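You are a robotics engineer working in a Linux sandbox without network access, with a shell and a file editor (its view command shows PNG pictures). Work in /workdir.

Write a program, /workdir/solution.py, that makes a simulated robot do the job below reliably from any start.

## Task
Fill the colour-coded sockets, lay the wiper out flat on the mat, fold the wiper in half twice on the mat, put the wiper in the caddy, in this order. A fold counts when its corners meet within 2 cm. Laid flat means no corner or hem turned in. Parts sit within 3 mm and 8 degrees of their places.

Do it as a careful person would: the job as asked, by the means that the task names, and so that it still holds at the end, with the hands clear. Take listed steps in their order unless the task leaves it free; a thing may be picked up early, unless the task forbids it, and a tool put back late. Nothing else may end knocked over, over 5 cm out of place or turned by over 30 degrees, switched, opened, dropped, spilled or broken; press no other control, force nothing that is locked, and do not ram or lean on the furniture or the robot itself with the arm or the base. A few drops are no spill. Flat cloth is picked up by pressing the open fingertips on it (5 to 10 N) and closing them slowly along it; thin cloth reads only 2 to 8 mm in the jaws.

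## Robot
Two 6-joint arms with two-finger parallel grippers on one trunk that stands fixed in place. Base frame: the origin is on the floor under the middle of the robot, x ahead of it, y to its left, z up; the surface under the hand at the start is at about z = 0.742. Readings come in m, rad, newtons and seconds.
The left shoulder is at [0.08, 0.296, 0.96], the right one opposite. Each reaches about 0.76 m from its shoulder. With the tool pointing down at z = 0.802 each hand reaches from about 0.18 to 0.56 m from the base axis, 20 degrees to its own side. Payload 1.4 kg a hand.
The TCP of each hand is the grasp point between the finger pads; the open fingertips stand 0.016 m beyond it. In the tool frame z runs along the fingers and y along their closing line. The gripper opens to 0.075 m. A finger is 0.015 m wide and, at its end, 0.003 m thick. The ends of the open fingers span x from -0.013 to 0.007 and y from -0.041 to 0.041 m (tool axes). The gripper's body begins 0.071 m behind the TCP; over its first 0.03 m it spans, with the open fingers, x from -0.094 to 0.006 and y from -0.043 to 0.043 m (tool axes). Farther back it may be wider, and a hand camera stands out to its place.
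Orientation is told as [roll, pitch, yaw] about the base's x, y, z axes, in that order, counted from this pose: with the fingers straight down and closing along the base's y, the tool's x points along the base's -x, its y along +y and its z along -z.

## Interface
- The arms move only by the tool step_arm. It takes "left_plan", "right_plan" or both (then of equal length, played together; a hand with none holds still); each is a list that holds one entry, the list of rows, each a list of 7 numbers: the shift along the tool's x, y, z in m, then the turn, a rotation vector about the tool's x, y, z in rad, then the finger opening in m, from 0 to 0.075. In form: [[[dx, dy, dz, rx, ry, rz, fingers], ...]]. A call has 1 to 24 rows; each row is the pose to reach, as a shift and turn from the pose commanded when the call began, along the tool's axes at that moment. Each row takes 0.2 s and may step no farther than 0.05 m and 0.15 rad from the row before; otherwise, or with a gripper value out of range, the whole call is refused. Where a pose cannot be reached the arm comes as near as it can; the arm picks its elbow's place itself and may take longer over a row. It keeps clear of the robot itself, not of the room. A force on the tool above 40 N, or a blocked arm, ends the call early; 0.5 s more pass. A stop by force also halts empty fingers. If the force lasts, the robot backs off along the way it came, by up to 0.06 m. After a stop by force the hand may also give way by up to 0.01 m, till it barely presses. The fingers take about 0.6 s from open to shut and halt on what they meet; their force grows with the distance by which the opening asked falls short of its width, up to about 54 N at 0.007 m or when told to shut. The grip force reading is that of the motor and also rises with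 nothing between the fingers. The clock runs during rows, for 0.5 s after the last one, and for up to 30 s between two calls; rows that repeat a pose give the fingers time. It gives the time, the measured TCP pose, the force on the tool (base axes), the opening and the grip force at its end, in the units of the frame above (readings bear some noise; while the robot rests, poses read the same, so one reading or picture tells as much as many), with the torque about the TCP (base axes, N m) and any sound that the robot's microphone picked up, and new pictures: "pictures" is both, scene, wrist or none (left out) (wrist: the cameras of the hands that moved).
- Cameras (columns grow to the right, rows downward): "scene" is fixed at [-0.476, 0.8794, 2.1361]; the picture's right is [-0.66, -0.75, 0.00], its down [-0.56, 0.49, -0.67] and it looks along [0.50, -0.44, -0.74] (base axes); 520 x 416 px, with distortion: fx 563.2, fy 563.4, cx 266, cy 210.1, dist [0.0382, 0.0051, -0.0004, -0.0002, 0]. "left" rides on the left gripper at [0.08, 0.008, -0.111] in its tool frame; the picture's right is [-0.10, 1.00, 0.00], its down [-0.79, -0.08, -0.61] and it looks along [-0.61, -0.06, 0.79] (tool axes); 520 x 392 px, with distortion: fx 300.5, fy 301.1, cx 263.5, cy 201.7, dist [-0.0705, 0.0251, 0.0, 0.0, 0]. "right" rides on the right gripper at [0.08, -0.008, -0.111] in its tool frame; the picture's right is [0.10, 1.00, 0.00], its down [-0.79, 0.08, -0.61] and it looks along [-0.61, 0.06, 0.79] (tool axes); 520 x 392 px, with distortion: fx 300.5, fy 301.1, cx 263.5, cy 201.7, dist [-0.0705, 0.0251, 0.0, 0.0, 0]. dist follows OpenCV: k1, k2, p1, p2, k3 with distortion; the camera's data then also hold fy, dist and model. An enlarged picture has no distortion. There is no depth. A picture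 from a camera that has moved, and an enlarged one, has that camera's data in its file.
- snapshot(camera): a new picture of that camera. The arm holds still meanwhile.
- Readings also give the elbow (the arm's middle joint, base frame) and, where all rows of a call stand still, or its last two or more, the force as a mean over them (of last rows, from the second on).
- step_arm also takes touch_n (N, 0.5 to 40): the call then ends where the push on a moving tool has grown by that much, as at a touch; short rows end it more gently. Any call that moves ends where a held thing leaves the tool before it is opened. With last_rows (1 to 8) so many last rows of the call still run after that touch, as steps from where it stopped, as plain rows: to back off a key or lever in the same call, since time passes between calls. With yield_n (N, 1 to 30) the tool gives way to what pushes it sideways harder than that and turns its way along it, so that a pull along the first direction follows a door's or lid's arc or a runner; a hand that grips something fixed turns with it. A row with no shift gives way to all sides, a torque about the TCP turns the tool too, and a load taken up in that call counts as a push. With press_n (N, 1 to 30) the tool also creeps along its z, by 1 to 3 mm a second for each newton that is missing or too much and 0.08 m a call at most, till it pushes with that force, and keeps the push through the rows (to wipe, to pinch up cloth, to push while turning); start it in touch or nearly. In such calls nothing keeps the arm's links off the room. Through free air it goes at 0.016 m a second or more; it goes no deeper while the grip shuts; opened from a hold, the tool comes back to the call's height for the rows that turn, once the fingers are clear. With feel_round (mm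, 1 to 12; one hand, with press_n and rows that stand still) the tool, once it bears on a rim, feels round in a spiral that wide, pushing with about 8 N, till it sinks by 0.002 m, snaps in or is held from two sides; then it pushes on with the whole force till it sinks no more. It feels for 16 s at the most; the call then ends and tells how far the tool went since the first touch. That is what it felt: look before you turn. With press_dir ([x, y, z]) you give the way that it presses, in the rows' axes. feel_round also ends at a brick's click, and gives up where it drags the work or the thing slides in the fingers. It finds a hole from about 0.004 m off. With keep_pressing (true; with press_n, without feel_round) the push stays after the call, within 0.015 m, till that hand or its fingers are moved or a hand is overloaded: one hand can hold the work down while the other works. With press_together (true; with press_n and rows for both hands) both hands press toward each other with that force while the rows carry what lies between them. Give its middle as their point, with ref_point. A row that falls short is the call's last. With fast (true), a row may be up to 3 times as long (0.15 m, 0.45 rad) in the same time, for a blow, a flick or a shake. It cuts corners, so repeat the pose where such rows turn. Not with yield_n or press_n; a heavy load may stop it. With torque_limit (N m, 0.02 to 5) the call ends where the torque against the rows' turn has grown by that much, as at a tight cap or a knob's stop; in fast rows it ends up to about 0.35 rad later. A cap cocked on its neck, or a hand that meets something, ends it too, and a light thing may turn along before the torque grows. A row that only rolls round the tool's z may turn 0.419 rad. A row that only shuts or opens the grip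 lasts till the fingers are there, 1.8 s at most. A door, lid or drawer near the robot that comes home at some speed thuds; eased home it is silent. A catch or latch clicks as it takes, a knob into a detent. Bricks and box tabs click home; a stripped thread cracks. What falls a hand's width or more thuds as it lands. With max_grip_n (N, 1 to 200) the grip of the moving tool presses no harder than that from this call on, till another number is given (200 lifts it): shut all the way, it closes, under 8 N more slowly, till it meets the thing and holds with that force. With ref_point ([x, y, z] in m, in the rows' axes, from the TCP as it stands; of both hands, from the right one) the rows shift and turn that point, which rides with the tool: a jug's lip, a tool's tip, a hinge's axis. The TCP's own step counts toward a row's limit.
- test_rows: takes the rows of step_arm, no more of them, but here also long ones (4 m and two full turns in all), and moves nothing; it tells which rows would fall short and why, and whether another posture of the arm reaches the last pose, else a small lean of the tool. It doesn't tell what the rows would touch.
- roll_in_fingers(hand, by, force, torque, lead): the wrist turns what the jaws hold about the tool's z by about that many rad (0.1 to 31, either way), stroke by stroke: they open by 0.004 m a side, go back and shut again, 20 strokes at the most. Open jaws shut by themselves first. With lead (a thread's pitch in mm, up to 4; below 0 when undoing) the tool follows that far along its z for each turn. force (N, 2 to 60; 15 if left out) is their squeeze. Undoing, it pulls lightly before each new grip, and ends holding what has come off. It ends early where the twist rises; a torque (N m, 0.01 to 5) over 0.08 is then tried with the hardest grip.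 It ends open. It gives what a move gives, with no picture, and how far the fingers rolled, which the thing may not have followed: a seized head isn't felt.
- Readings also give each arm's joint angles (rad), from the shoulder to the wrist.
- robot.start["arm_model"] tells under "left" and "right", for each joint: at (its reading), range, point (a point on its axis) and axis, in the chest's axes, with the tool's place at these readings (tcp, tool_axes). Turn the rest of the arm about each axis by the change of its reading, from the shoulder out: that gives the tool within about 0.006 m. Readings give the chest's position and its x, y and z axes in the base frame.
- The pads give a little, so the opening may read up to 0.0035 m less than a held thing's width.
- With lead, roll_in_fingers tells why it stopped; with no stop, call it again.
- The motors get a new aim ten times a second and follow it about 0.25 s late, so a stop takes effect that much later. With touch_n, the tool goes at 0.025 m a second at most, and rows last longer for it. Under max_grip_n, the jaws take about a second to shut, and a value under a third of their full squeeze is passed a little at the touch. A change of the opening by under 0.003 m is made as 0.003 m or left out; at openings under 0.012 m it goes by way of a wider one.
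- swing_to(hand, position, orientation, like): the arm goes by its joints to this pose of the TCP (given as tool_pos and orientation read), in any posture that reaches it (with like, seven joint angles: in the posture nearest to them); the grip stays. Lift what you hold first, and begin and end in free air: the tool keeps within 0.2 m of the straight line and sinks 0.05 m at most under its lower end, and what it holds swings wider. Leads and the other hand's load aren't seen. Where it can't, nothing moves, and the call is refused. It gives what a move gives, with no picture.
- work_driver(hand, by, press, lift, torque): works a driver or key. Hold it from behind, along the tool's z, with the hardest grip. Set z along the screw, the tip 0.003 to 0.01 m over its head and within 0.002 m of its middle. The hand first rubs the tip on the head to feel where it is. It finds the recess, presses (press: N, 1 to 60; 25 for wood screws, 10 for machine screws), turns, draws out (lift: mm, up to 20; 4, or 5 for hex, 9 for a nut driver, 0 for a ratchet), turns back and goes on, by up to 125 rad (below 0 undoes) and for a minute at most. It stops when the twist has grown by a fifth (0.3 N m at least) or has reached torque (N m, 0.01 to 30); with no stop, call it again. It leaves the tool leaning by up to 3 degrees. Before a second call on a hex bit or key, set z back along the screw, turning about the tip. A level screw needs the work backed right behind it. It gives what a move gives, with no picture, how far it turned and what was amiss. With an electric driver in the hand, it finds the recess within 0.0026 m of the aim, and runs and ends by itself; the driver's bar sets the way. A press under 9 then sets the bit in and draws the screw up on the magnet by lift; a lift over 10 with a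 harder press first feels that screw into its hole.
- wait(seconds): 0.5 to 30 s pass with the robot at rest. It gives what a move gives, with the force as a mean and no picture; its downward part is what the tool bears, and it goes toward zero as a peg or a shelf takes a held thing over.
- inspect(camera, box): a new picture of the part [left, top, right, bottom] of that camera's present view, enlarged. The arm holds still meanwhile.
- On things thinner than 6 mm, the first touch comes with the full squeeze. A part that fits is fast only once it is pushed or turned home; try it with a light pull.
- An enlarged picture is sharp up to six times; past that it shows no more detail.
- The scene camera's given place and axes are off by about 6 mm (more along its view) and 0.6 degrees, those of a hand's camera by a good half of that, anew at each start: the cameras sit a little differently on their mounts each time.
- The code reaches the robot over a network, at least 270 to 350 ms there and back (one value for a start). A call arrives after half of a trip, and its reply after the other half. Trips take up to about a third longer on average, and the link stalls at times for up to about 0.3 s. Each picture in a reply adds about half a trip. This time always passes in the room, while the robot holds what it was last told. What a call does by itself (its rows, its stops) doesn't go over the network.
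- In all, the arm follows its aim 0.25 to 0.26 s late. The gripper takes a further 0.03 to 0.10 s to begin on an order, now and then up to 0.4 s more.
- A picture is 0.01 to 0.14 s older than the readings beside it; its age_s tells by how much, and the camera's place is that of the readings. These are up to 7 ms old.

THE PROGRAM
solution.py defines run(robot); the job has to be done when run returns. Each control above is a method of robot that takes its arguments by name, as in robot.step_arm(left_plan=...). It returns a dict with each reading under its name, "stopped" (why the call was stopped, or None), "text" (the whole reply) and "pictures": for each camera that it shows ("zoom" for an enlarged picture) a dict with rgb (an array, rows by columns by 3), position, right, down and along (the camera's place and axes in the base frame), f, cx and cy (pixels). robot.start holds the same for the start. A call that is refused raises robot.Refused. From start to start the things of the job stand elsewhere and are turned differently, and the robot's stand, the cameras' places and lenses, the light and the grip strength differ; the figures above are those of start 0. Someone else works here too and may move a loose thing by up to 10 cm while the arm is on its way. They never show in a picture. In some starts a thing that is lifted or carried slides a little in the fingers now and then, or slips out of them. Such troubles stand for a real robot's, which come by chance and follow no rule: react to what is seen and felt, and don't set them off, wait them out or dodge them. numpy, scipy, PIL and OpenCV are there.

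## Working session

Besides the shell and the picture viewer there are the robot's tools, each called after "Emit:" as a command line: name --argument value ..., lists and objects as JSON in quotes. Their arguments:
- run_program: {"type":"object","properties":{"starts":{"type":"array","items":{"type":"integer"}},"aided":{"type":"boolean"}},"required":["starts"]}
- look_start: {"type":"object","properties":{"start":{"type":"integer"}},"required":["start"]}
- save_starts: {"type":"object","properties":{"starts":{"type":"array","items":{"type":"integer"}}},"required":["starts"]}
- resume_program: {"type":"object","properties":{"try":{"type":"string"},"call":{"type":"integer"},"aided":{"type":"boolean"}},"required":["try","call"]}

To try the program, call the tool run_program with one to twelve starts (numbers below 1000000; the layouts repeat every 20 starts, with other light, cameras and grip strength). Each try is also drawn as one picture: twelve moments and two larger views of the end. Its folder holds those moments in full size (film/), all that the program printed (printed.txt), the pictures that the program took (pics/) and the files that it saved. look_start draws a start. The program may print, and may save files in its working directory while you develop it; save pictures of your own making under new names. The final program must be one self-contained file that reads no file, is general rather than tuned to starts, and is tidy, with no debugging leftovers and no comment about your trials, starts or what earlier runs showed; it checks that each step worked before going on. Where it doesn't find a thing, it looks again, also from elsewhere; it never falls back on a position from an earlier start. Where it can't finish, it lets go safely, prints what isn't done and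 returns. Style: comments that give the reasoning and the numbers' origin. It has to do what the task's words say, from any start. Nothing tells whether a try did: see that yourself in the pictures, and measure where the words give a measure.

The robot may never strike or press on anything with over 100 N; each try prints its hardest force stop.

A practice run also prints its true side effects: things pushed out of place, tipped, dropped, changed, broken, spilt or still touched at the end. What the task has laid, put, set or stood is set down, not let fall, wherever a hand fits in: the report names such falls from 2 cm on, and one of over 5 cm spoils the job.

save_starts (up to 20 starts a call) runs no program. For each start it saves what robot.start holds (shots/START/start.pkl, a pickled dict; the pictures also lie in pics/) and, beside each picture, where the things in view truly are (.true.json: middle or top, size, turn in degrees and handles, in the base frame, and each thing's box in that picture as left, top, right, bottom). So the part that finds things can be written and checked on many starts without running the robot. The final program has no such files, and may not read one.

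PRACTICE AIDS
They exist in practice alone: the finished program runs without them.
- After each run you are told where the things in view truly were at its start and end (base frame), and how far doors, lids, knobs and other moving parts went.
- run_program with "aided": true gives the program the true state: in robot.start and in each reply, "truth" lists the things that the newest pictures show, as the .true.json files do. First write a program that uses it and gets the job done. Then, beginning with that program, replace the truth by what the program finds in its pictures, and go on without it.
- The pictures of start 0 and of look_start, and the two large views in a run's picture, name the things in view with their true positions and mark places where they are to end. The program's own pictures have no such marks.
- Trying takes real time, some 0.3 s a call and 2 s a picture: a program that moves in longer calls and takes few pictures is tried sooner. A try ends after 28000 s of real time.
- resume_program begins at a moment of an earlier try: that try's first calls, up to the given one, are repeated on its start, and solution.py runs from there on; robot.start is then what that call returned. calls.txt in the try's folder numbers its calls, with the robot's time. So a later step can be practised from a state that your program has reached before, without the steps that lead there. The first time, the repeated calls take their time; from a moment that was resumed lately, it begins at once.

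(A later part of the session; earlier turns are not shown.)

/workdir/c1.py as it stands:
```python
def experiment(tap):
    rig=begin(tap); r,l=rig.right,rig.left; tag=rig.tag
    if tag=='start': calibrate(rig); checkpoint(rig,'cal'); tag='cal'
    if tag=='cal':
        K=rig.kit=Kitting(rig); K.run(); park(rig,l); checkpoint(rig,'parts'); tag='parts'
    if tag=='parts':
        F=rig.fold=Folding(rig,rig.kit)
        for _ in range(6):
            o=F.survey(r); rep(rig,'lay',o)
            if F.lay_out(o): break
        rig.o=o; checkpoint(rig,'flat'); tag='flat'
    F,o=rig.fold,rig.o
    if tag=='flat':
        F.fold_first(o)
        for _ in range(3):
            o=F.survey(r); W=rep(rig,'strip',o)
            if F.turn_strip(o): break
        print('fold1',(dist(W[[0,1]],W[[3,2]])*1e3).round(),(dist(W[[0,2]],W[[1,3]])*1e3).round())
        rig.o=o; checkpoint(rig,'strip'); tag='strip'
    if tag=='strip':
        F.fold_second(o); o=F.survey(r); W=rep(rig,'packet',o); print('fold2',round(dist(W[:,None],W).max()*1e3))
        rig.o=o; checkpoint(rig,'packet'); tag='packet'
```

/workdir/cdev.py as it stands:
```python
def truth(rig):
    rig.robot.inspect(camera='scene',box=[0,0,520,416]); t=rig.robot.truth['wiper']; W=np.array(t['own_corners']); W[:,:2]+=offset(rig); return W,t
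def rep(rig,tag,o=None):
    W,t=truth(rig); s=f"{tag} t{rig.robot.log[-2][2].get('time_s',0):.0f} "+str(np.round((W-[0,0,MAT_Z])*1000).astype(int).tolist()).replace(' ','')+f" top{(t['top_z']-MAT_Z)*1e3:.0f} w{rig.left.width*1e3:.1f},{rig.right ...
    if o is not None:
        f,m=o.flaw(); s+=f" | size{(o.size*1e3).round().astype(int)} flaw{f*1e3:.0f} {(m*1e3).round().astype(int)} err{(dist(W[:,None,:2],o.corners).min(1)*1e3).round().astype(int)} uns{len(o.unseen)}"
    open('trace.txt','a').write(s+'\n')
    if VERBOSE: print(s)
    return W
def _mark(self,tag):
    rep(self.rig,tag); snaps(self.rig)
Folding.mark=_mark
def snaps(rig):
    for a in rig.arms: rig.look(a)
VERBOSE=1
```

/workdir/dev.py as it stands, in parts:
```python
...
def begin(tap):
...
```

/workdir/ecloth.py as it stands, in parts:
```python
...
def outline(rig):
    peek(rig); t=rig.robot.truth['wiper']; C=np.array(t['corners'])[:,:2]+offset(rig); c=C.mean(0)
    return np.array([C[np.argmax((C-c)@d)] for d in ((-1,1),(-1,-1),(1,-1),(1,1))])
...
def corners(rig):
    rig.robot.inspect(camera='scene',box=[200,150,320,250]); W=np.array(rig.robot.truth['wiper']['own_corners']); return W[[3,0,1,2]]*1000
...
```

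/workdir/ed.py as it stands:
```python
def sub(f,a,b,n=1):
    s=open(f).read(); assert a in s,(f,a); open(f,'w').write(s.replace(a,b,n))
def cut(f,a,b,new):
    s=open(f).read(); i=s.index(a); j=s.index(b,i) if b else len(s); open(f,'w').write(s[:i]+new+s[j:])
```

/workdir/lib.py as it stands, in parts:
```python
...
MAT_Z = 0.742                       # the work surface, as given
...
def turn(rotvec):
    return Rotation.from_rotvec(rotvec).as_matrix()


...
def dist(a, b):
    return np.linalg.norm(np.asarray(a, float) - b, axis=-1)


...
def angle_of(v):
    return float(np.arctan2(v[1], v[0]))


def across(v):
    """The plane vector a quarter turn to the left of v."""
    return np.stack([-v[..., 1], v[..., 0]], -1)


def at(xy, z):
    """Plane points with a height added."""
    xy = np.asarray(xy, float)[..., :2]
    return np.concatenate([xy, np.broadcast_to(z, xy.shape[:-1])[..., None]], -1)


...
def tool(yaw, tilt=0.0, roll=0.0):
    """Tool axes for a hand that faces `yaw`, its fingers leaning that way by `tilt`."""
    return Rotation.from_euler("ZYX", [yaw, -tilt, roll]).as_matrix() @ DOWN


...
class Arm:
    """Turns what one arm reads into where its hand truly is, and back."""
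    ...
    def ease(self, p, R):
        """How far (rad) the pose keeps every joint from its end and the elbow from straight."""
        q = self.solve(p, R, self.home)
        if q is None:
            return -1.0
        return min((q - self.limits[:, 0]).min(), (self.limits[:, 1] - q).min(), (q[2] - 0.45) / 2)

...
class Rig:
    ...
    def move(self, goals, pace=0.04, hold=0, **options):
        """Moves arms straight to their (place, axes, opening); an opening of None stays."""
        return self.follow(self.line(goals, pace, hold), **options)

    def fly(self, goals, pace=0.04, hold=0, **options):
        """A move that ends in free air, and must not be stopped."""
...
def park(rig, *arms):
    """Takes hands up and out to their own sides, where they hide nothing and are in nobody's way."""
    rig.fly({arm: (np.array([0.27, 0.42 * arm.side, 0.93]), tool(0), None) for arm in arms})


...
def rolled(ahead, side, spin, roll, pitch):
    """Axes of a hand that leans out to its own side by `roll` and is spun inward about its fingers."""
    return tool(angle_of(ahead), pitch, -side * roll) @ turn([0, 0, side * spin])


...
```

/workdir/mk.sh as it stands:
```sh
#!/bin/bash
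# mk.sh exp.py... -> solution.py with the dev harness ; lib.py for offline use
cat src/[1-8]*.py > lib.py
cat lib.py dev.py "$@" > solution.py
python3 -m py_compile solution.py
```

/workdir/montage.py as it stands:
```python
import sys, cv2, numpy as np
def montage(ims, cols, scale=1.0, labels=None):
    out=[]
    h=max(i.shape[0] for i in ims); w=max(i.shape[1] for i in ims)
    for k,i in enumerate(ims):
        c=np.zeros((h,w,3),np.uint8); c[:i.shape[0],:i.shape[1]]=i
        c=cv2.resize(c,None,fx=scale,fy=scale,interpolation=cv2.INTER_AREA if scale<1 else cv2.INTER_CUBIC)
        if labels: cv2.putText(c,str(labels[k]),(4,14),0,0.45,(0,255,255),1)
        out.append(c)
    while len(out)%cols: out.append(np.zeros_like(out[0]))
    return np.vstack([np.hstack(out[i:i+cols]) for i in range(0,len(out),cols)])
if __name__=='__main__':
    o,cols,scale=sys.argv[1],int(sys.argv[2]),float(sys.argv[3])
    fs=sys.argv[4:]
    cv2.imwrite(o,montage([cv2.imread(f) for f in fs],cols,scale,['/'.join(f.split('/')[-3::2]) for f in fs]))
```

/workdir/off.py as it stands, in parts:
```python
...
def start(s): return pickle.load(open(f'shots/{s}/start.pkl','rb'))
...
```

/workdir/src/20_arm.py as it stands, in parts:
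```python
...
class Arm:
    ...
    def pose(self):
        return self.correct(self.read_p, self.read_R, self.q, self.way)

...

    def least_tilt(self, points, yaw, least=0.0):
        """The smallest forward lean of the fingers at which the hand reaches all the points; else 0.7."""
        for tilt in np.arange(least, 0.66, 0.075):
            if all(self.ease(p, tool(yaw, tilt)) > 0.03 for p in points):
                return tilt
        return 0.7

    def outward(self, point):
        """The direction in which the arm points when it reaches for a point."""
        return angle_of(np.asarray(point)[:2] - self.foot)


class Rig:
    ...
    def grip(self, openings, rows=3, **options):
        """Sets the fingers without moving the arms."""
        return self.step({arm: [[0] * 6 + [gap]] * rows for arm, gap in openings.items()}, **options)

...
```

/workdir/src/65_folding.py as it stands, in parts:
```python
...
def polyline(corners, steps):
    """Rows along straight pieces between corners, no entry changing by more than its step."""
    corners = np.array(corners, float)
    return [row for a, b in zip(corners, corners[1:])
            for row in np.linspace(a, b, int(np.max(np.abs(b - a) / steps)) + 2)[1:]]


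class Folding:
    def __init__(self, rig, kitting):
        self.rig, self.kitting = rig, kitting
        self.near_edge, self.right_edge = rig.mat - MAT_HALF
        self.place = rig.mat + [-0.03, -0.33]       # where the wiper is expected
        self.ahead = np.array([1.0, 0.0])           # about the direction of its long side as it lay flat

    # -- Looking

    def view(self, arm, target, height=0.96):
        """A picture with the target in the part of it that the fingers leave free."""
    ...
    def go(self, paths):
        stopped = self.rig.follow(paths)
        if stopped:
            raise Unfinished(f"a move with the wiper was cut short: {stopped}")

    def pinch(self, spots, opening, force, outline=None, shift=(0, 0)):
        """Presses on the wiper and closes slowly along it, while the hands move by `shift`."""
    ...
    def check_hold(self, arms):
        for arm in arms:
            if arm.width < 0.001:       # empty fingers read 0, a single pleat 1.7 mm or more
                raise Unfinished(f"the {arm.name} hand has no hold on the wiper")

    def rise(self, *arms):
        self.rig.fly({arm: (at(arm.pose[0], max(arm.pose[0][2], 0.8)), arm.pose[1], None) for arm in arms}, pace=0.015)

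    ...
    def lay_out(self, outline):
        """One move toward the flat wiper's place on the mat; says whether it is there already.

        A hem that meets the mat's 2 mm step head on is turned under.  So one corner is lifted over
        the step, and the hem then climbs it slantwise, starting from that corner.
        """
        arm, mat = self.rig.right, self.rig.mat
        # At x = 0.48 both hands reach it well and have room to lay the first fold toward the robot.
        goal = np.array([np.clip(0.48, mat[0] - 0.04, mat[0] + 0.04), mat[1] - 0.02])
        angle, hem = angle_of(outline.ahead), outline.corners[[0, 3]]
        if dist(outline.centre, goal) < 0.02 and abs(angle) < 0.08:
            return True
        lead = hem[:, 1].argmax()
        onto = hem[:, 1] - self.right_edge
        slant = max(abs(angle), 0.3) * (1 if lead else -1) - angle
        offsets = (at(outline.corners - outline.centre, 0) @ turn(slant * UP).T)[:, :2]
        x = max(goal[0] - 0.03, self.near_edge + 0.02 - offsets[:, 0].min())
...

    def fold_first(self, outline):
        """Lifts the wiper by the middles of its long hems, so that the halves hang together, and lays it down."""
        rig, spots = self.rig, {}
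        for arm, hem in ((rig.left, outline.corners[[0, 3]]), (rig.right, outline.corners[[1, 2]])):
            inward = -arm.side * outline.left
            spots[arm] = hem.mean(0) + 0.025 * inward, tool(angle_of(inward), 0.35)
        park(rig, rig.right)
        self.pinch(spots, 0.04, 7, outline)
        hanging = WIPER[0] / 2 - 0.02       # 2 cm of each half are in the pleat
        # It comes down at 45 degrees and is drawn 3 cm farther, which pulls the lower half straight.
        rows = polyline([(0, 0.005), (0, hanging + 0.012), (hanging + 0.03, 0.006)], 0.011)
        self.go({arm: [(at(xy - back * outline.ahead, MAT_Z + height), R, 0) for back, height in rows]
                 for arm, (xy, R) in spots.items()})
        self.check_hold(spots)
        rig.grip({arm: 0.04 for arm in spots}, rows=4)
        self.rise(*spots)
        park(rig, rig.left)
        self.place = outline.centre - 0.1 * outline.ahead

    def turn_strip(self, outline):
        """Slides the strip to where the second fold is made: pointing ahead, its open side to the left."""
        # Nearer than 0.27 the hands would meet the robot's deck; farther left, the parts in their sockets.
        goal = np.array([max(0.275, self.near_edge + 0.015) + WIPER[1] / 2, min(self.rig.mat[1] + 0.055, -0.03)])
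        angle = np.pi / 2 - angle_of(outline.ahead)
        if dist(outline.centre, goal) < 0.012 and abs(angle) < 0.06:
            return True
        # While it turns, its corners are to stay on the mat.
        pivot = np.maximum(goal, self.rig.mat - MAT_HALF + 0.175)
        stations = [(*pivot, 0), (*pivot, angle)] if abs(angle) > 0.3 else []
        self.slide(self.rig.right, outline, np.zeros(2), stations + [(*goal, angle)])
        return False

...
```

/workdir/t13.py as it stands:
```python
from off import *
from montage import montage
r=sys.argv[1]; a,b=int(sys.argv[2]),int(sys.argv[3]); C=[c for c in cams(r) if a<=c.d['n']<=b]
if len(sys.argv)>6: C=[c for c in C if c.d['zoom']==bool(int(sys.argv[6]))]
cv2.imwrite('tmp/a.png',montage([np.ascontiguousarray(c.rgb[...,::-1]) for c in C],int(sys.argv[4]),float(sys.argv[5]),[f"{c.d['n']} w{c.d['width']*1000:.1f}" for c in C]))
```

Emit:
resume_program --try "058_start0" --call 164 --aided true

```text
start 0: the program ran to its end; ended at 264 s after 19 calls; force stops 0; side effects: shift cloth is still touched; picture: runs/059_start0/film.png
truly, at the start (base frame, m): oil dropper middle [0.234, 0.334, 0.782], turned 131.0 degrees; tip brush middle [0.233, 0.413, 0.776], turned 118.0 degrees; green gauge middle [0.215, 0.179, 0.773], turned -56.0 degrees; red gauge middle [0.249, 0.243, 0.773], turned -59.0 degrees; wax stick middle [0.323, 0.478, 0.771], turned -139.0 degrees; wiper middle [0.451, -0.362, 0.742], its own corners [[0.273, -0.248, 0.744], [0.298, -0.513, 0.742], [0.635, -0.481, 0.741], [0.603, -0.205, 0.743]], 99% lying open; mat top [0.42, -0.07, 0.742], turned -90.0 degrees; caddy top [0.488, 0.275, 0.744], turned -90.0 degrees; caddy middle [0.46, 0.275, 0.752], turned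 -90.0 degrees
truly, at the end (base frame, m): oil dropper middle [0.327, 0.355, 0.786], turned 143.0 degrees; tip brush middle [0.328, 0.314, 0.78], turned 130.0 degrees; green gauge middle [0.328, 0.275, 0.776], turned -78.0 degrees; red gauge middle [0.328, 0.235, 0.776], turned -79.0 degrees; wax stick middle [0.328, 0.194, 0.774], turned -127.0 degrees; wiper middle [0.337, -0.099, 0.744], its own corners [[0.412, 0.04, 0.743], [0.415, -0.238, 0.743], [0.42, -0.238, 0.745], [0.418, 0.042, 0.744]], 49% lying open; mat top [0.42, -0.07, 0.742], turned -90.0 degrees; caddy top [0.488, 0.275, 0.744], turned -90.0 degrees; caddy middle [0.46, 0.275, 0.752], turned -90.0 degrees
hang x [-11. -37.  32.  17.] z [1. 2. 1. 1.] | down x [ 93.  95. 154. 153.] z [1. 1. 1. 1.] | 
hang x [-17. -25. -13.  -3.] z [8. 5. 5. 2.] | swept x [32. 34. 48. 41.] z [1. 1. 1. 1.] | down x [148. 151. 156. 154.] z [1. 1. 3. 2.] | 
Traceback (most recent call last):
  File "solution.py", line 1809, in path
    F.go({a:[(at(xy-b*o.ahead,MAT_Z+h),R,0) for b,h in polyline(pts,step)] for a,(xy,R) in spots.items()})
    ~~~~^^^^^^^^^^^^^^^^^^^^^^^^^^^^^^^^^^^^^^^^^^^^^^^^^^^^^^^^^^^^^^^^^^^^^^^^^^^^^^^^^^^^^^^^^^^^^^^^^^
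  File "solution.py", line 1551, in go
    stopped = self.rig.follow(paths)
  File "solution.py", line 499, in follow
    raise Unfinished(f"the {arm.name} hand can't reach {np.round(p, 3)}")
<run_path>.Unfinished: the left hand can't reach [0.505 0.006 0.892]
```

View /workdir/runs/058_start0/film.png

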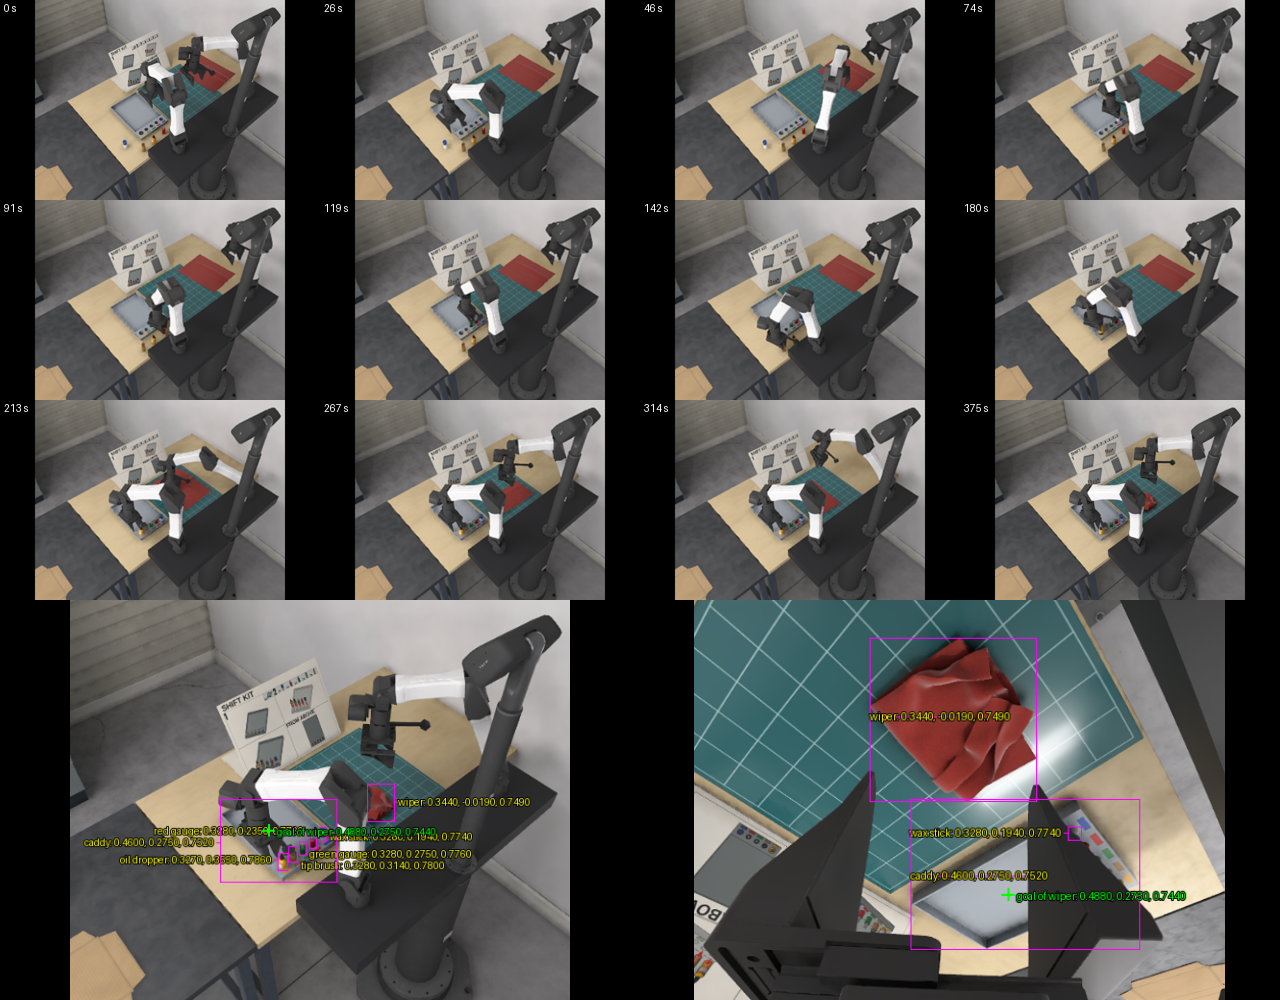

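```bash
cd /workdir && cat > k4.py <<'EOF'
from off import *
st=start(0); L=Arm(st,'left')
for tilt in (0.35,0.5):
  for x in (.46,.48,.5,.53,.55):
    print(tilt,x,[[next((round(float(p),2) for p in np.arange(0,0.8,0.1) if L.ease(np.array([x,y,z]),turn([0,-p,0])@tool(-np.pi/2,tilt))>0.025),None) for z in (.745,.80,.92)] for y in (-.026,0,.024,.074)])
EOF
python3 k4.py
```

```text
0.35 0.46 [[0.0, 0.0, 0.1], [0.0, 0.0, 0.0], [0.0, 0.0, 0.0], [0.0, 0.0, 0.0]]
0.35 0.48 [[0.0, 0.0, 0.1], [0.0, 0.0, 0.1], [0.0, 0.0, 0.0], [0.0, 0.0, 0.0]]
0.35 0.5 [[0.0, 0.0, 0.2], [0.0, 0.0, 0.2], [0.0, 0.0, 0.1], [0.0, 0.0, 0.0]]
0.35 0.53 [[0.1, 0.2, 0.3], [0.1, 0.1, 0.3], [0.0, 0.1, 0.2], [0.0, 0.0, 0.1]]
0.35 0.55 [[0.2, 0.2, 0.4], [0.1, 0.2, 0.3], [0.1, 0.1, 0.3], [0.0, 0.0, 0.2]]
0.5 0.46 [[0.0, 0.0, 0.0], [0.0, 0.0, 0.0], [0.0, 0.0, 0.0], [0.0, 0.0, 0.0]]
0.5 0.48 [[0.0, 0.0, 0.0], [0.0, 0.0, 0.0], [0.0, 0.0, 0.0], [0.0, 0.0, 0.0]]
0.5 0.5 [[0.0, 0.0, 0.1], [0.0, 0.0, 0.1], [0.0, 0.0, 0.0], [0.0, 0.0, 0.0]]
0.5 0.53 [[0.0, 0.1, 0.2], [0.0, 0.0, 0.2], [0.0, 0.0, 0.1], [0.0, 0.0, 0.1]]
0.5 0.55 [[0.1, 0.1, 0.3], [0.1, 0.1, 0.3], [0.0, 0.1, 0.2], [0.0, 0.0, 0.1]]
```

```bash
cd /workdir && python3 - <<'EOF'
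from ed import *
cut('src/20_arm.py','    def least_tilt(','    def outward(','''    def least_lean(self, points, axes, least=0.0):
        """The smallest lean for which the hand, turned to axes(lean), reaches all the points; else 0.7."""
        for lean in np.arange(least, 0.66, 0.075):
            if all(self.ease(p, axes(lean)) > 0.03 for p in points):
                return lean
        return 0.7

    def least_tilt(self, points, yaw, least=0.0):
        return self.least_lean(points, lambda tilt: tool(yaw, tilt), least)

''')
cut('src/65_folding.py','    def fold_first(','    def turn_strip(','''    def fold_first(self, outline):
        """Lifts the wiper by the middles of its long hems, so that the halves hang together, and lays it down."""
        rig, ahead = self.rig, outline.ahead
        spots = {rig.left: outline.corners[[0, 3]].mean(0) - 0.025 * outline.left,
                 rig.right: outline.corners[[1, 2]].mean(0) + 0.025 * outline.left}

        def axes(arm, lean):    # the hands face each other; leaning ahead as well, they reach farther
            return turn(-lean * at(outline.left, 0)) @ tool(angle_of(-arm.side * outline.left), 0.45)

        def lean_for(shift, height):
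            return max(arm.least_lean([at(xy + shift * ahead, MAT_Z + height)], lambda lean: axes(arm, lean))
                       for arm, xy in spots.items())

        top = max(self.near_edge + 0.21 - outline.centre[0], 0.01)
        lean = lean_for(top, 0.185)
        self.pinch({arm: (xy, axes(arm, 0)) for arm, xy in spots.items()}, 0.04, 7, outline)
        # The halves hang 16 cm long.  Their hems are first brushed along the mat until they trail, and
        # then kept taut on the way down; set down slack, the lower hem would be rolled under.
        way = self.lay or [(0, 0.185), (0, 0.168), (0.05, 0.148), (0.11, 0.108), (0.16, 0.055), (0.185, 0.015), (0.2, 0.006)]
        rows = polyline([(0, 0.005, 0)] + [(top - back, height, lean * (1 - back / 0.2)) for back, height in way], [0.011, 0.011, 0.1])
        self.go({arm: [(at(xy + shift * ahead, MAT_Z + height), axes(arm, lean), 0) for shift, height, lean in rows]
                 for arm, xy in spots.items()})
        self.check_hold(spots)
        rig.grip({arm: 0.04 for arm in spots}, rows=4)
        self.rise(*spots)
        park(rig, rig.left)
        self.place = outline.centre + (top - 0.125) * ahead

''')
sub('src/65_folding.py','mat[1] - 0.02])','mat[1] - 0.03])')
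sub('src/65_folding.py','class Folding:\n','class Folding:\n    lay = None\n')
EOF
cat > e22.py <<'EOF'
def experiment(tap):
    rig=begin(tap); r,l=rig.right,rig.left; F,o=rig.fold,rig.o; spots={}
    for arm, hem in ((l, o.corners[[0, 3]]), (r, o.corners[[1, 2]])):
        inward = -arm.side * o.left
        spots[arm] = hem.mean(0) + 0.025 * inward, tool(angle_of(inward), 0.5)
    F.pinch(spots,0.04,7,o)
    def path(pts,step=0.011):
        F.go({a:[(at(xy-(b-0.015)*o.ahead,MAT_Z+h),R,0) for b,h in polyline(pts,step)] for a,(xy,R) in spots.items()})
    def s(tag):
        W,t=truth(rig); x=(l.pose[0][0]+r.pose[0][0])/2; print(tag,'x',((W[:,0]-x)*1e3).round(),'z',((W[:,2]-MAT_Z)*1e3).round(),end=' | ')
    last=(0.015,0.005); T=[(0.11, 0.108), (0.16, 0.055), (0.185, 0.015), (0.2, 0.006)]
    for pts in ([(0,.168),(.05,.148)],[(0,.16),(.05,.14)],[(0,.175),(.05,.155)],[(0,.15),(.05,.135)],[(0,.168),(.03,.145)],[(0,.168),(.05,.148)]):
        path([last,(0,.185)]); s('hang'); path([(0,.185)]+pts); s('swept'); path(pts[1:]+T)
        s('down'); print(); last=T[-1]
EOF
./mk.sh cdev.py e22.py
```

```text
(no output)
```

Emit:
resume_program --try "058_start0" --call 164 --aided true

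```text
start 0: the program ran to its end; ended at 314 s after 42 calls; force stops 0; side effects: shift cloth is still touched; picture: runs/060_start0/film.png
truly, at the start (base frame, m): oil dropper middle [0.234, 0.334, 0.782], turned 131.0 degrees; tip brush middle [0.233, 0.413, 0.776], turned 118.0 degrees; green gauge middle [0.215, 0.179, 0.773], turned -56.0 degrees; red gauge middle [0.249, 0.243, 0.773], turned -59.0 degrees; wax stick middle [0.323, 0.478, 0.771], turned -139.0 degrees; wiper middle [0.451, -0.362, 0.742], its own corners [[0.273, -0.248, 0.744], [0.298, -0.513, 0.742], [0.635, -0.481, 0.741], [0.603, -0.205, 0.743]], 99% lying open; mat top [0.42, -0.07, 0.742], turned -90.0 degrees; caddy top [0.488, 0.275, 0.744], turned -90.0 degrees; caddy middle [0.46, 0.275, 0.752], turned -90.0 degrees
truly, at the end (base frame, m): oil dropper middle [0.327, 0.355, 0.786], turned 143.0 degrees; tip brush middle [0.328, 0.314, 0.78], turned 130.0 degrees; green gauge middle [0.328, 0.275, 0.776], turned -78.0 degrees; red gauge middle [0.328, 0.235, 0.776], turned -79.0 degrees; wax stick middle [0.328, 0.194, 0.774], turned -127.0 degrees; wiper middle [0.348, -0.097, 0.745], its own corners [[0.419, 0.044, 0.743], [0.431, -0.233, 0.743], [0.43, -0.233, 0.745], [0.416, 0.046, 0.744]], 46% lying open; mat top [0.42, -0.07, 0.742], turned -90.0 degrees; caddy top [0.488, 0.275, 0.744], turned -90.0 degrees; caddy middle [0.46, 0.275, 0.752], turned -90.0 degrees
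hang x [ 3. -3.  3. 21.] z [34. 20. 23. 46.] | swept x [29. 43. 44. 27.] z [1. 1. 2. 4.] | down x [137. 152. 151. 134.] z [1. 1. 3. 2.] | 
hang x [-6.  8. 10. 23.] z [32. 26. 30. 43.] | swept x [41. 52. 55. 43.] z [1. 1. 2. 1.] | down x [138. 150. 154. 139.] z [1. 1. 3. 3.] | 
hang x [-7.  5.  8. 25.] z [32. 26. 29. 43.] | swept x [ 8. 24. 26. 18.] z [1. 1. 1. 9.] | down x [137. 150. 152. 135.] z [1. 1. 2. 2.] | 
hang x [-5.  6.  8. 27.] z [31. 26. 30. 43.] | swept x [41. 54. 57. 51.] z [1. 1. 2. 1.] | down x [138. 151. 154. 139.] z [1. 1. 3. 3.] | 
hang x [-2.  8. 10. 29.] z [32. 25. 29. 44.] | swept x [19. 32. 35. 22.] z [1. 1. 2. 1.] | down x [138. 152. 155. 138.] z [1. 1. 3. 3.] | 
hang x [-8.  9. 12. 26.] z [32. 24. 28. 44.] | swept x [28. 43. 43. 26.] z [1. 1. 3. 5.] | down x [138. 150. 149. 135.] z [1. 1. 3. 2.] |
```

```bash
cd /workdir && python3 - <<'EOF'
from ed import *
f='src/65_folding.py'
sub(f,'self.lay or [(0, 0.185), (0, 0.168), (0.05, 0.148), (0.11, 0.108), (0.16, 0.055), (0.185, 0.015), (0.2, 0.006)]','[(0, 0.18), (0, 0.17), (0.07, 0.137), (0.12, 0.1), (0.165, 0.052), (0.19, 0.015), (0.21, 0.006)]')
sub(f,'    lay = None\n','')
sub(f,'near_edge + 0.21 -','near_edge + 0.22 -'); sub(f,'back / 0.2)','back / 0.21)'); sub(f,'lean_for(top, 0.185)','lean_for(top, 0.18)'); sub(f,'hang 16 cm','hang 14 to 17 cm'); sub(f,'(top - 0.125)','(top - 0.135)')
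EOF
./mk.sh cdev.py c1.py
```

```text
(no output)
```

Emit:
resume_program --try "058_start0" --call 164 --aided true

```text
start 0: the program ran to its end; ended at 370 s after 81 calls; force stops 0; side effects: none; picture: runs/061_start0/film.png
truly, at the start (base frame, m): oil dropper middle [0.234, 0.334, 0.782], turned 131.0 degrees; tip brush middle [0.233, 0.413, 0.776], turned 118.0 degrees; green gauge middle [0.215, 0.179, 0.773], turned -56.0 degrees; red gauge middle [0.249, 0.243, 0.773], turned -59.0 degrees; wax stick middle [0.323, 0.478, 0.771], turned -139.0 degrees; wiper middle [0.451, -0.362, 0.742], its own corners [[0.273, -0.248, 0.744], [0.298, -0.513, 0.742], [0.635, -0.481, 0.741], [0.603, -0.205, 0.743]], 99% lying open; mat top [0.42, -0.07, 0.742], turned -90.0 degrees; caddy top [0.488, 0.275, 0.744], turned -90.0 degrees; caddy middle [0.46, 0.275, 0.752], turned -90.0 degrees
truly, at the end (base frame, m): oil dropper middle [0.327, 0.355, 0.786], turned 143.0 degrees; tip brush middle [0.328, 0.314, 0.78], turned 130.0 degrees; green gauge middle [0.328, 0.275, 0.776], turned -78.0 degrees; red gauge middle [0.328, 0.235, 0.776], turned -79.0 degrees; wax stick middle [0.328, 0.194, 0.774], turned -127.0 degrees; wiper middle [0.335, -0.018, 0.749], its own corners [[0.284, 0.06, 0.743], [0.284, -0.01, 0.777], [0.295, -0.002, 0.782], [0.287, 0.067, 0.743]], 25% lying open; mat top [0.42, -0.07, 0.742], turned -90.0 degrees; caddy top [0.488, 0.275, 0.744], turned -90.0 degrees; caddy middle [0.46, 0.275, 0.752], turned -90.0 degrees
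strip t0 [[418,34,1],[422,-244,1],[425,-246,3],[425,34,2]] top11 w39.6,74.4 | size[168 275] flaw3 [2 4 3 3] err[7 3 1 2] uns0
strip t0 [[283,57,1],[560,43,1],[562,46,3],[284,64,2]] top10 w39.6,74.4 | size[168 277] flaw3 [5 3 3 2] err[7 3 1 4] uns0
strip t0 [[280,52,1],[556,47,1],[558,50,3],[281,59,2]] top9 w39.6,74.4 | size[168 277] flaw4 [6 2 2 2] err[7 3 2 3] uns0
fold1 [7. 4.] [276. 277.]
CP strip 212 t 312
pinched t342 [[292,56,1],[559,-3,1],[562,-2,2],[297,62,1]] top23 w2.9,3.8
arc t349 [[290,55,1],[367,-33,72],[362,-34,77],[294,61,1]] top93 w2.9,3.8
down t353 [[290,55,1],[306,-28,19],[300,-28,19],[294,61,1]] top36 w2.9,3.8
packet t0 [[290,54,1],[290,-16,35],[301,-8,40],[293,61,1]] top40 w19.9,74.6 | size[164 139] flaw30 [37  5  3  1] err[ 5 66 59 11] uns0
fold2 84
CP packet 245 t 370
```

```bash
cd /workdir && python3 t13.py last 0 400 5 0.6
```

```text
(no output)
```

View /workdir/tmp/a.png

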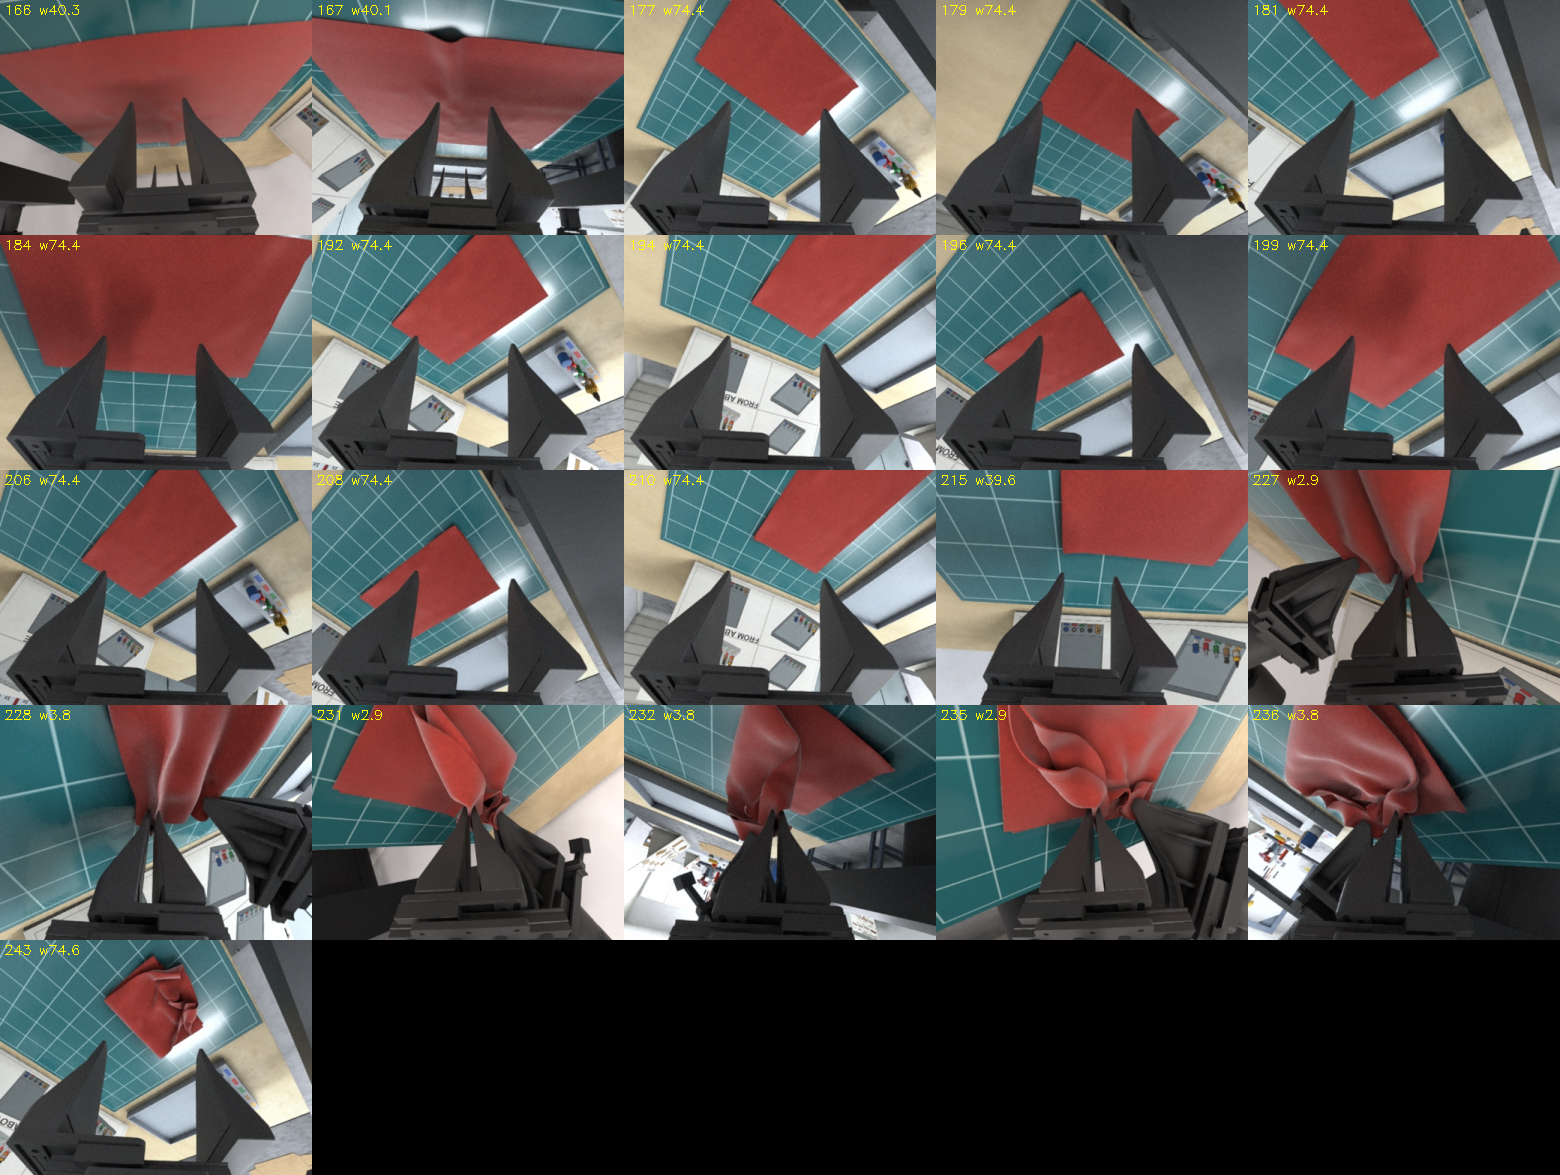

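```bash
cd /workdir && cat > e23.py <<'EOF'
def take2(rig,F,o,P):
    ahead=-o.left; near_left, near_right, far_right, far_left = np.roll(o.corners, 1, 0); n=across(ahead); roll=P['roll']
    hands={rig.right:(far_right,near_right,P['gr'],2.3),rig.left:(far_left,near_left,P['gl'],2.8)}; S,E,pit={}, {}, {}
    for arm,(far,near,g,_) in hands.items():
        inward=-arm.side*n; xy=far-0.014*ahead+(g/2+P['edge'])*inward; sh=P['shift']*g/2*inward; S[arm]=xy+sh; E[arm]=S[arm]-far+near+(0.028+P['short'])*ahead; yaw=angle_of(ahead)
        pitch=arm.least_tilt([at(S[arm],MAT_Z),at(xy,MAT_Z+0.06)],yaw,0.15); pit[arm]=min(pitch,0.35)
        rig.fly({arm:(at(xy-0.06*inward,0.87),rolled(ahead,arm.side,0,0.3,pitch),g)})
        F.pinch({arm:(xy,tool(yaw,pitch))},g,P['F'],None,sh); rep(rig,'p')
        rig.fly({arm:(at(S[arm],MAT_Z+0.012),rolled(ahead,arm.side,0,roll,pit[arm]),0)},pace=0.01)
    return ahead,n,hands,S,E,pit
def experiment(tap):
    rig=begin(tap); r,l=rig.right,rig.left; F,o=rig.fold,rig.o
    P=dict(gr=0.04,gl=0.045,edge=0.005,shift=0,F=10,roll=0.7,short=0.02)
    ahead,n,hands,S,E,pit=take2(rig,F,o,P); roll=P['roll']; rep(rig,'rolled'); snaps(rig)
    for d in (0,0.005,0.01,0.015,0.02):
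        rig.move({a:(at(S[a]+a.side*d*n,MAT_Z+0.025),rolled(ahead,a.side,0,roll,pit[a]),0) for a in S},pace=0.005,hold=1)
        print(d,'sep',round(dist(S[l],S[r])*1e3+2e3*d),round(dist(l.pose[0],r.pose[0])*1e3),l.force[1],r.force[1],l.width,r.width); snaps(rig) if d in (0.01,0.02) else 0
    rep(rig,'pulled')
EOF
./mk.sh cdev.py e23.py
```

```text
(no output)
```

Emit:
resume_program --try "061_start0" --call 212 --aided true

```text
start 0: the program ran to its end; ended at 355 s after 27 calls; force stops 0; side effects: shift cloth is still touched; picture: runs/062_start0/film.png
truly, at the start (base frame, m): oil dropper middle [0.234, 0.334, 0.782], turned 131.0 degrees; tip brush middle [0.233, 0.413, 0.776], turned 118.0 degrees; green gauge middle [0.215, 0.179, 0.773], turned -56.0 degrees; red gauge middle [0.249, 0.243, 0.773], turned -59.0 degrees; wax stick middle [0.323, 0.478, 0.771], turned -139.0 degrees; wiper middle [0.451, -0.362, 0.742], its own corners [[0.273, -0.248, 0.744], [0.298, -0.513, 0.742], [0.635, -0.481, 0.741], [0.603, -0.205, 0.743]], 99% lying open; mat top [0.42, -0.07, 0.742], turned -90.0 degrees; caddy top [0.488, 0.275, 0.744], turned -90.0 degrees; caddy middle [0.46, 0.275, 0.752], turned -90.0 degrees
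truly, at the end (base frame, m): oil dropper middle [0.327, 0.355, 0.786], turned 143.0 degrees; tip brush middle [0.328, 0.314, 0.78], turned 130.0 degrees; green gauge middle [0.328, 0.275, 0.776], turned -78.0 degrees; red gauge middle [0.328, 0.235, 0.776], turned -79.0 degrees; wax stick middle [0.328, 0.194, 0.774], turned -127.0 degrees; wiper middle [0.417, -0.025, 0.749], its own corners [[0.291, 0.064, 0.743], [0.56, 0.031, 0.751], [0.548, 0.018, 0.771], [0.292, 0.071, 0.744]], 47% lying open; mat top [0.42, -0.07, 0.742], turned -90.0 degrees; caddy top [0.488, 0.275, 0.744], turned -90.0 degrees; leaflet middle [0.769, 0.01, 0.873], turned -90.0 degrees; caddy middle [0.46, 0.275, 0.752], turned -90.0 degrees
p t323 [[286,52,1],[564,32,1],[566,33,3],[287,59,2]] top17 w39.6,3.8
p t341 [[298,59,1],[557,16,4],[563,12,5],[299,65,2]] top23 w2.6,3.6
rolled t344 [[298,59,1],[556,19,14],[560,9,16],[299,65,2]] top27 w2.4,3.6
0 sep 115 105 -1.4 1.4 0.0024 0.0036
0.005 sep 125 106 -2.2 1.5 0.0024 0.0036
0.01 sep 135 107 -3.3 3.6 0.0024 0.0036
0.015 sep 145 108 -3.2 4.0 0.0024 0.0036
0.02 sep 155 110 -4.4 6.1 0.0024 0.0036
pulled t0 [[297,58,1],[566,25,9],[554,12,29],[298,65,2]] top39 w2.4,3.6
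```

```bash
cd /workdir && python3 t13.py last 0 400 3 0.9
```

```text
(no output)
```

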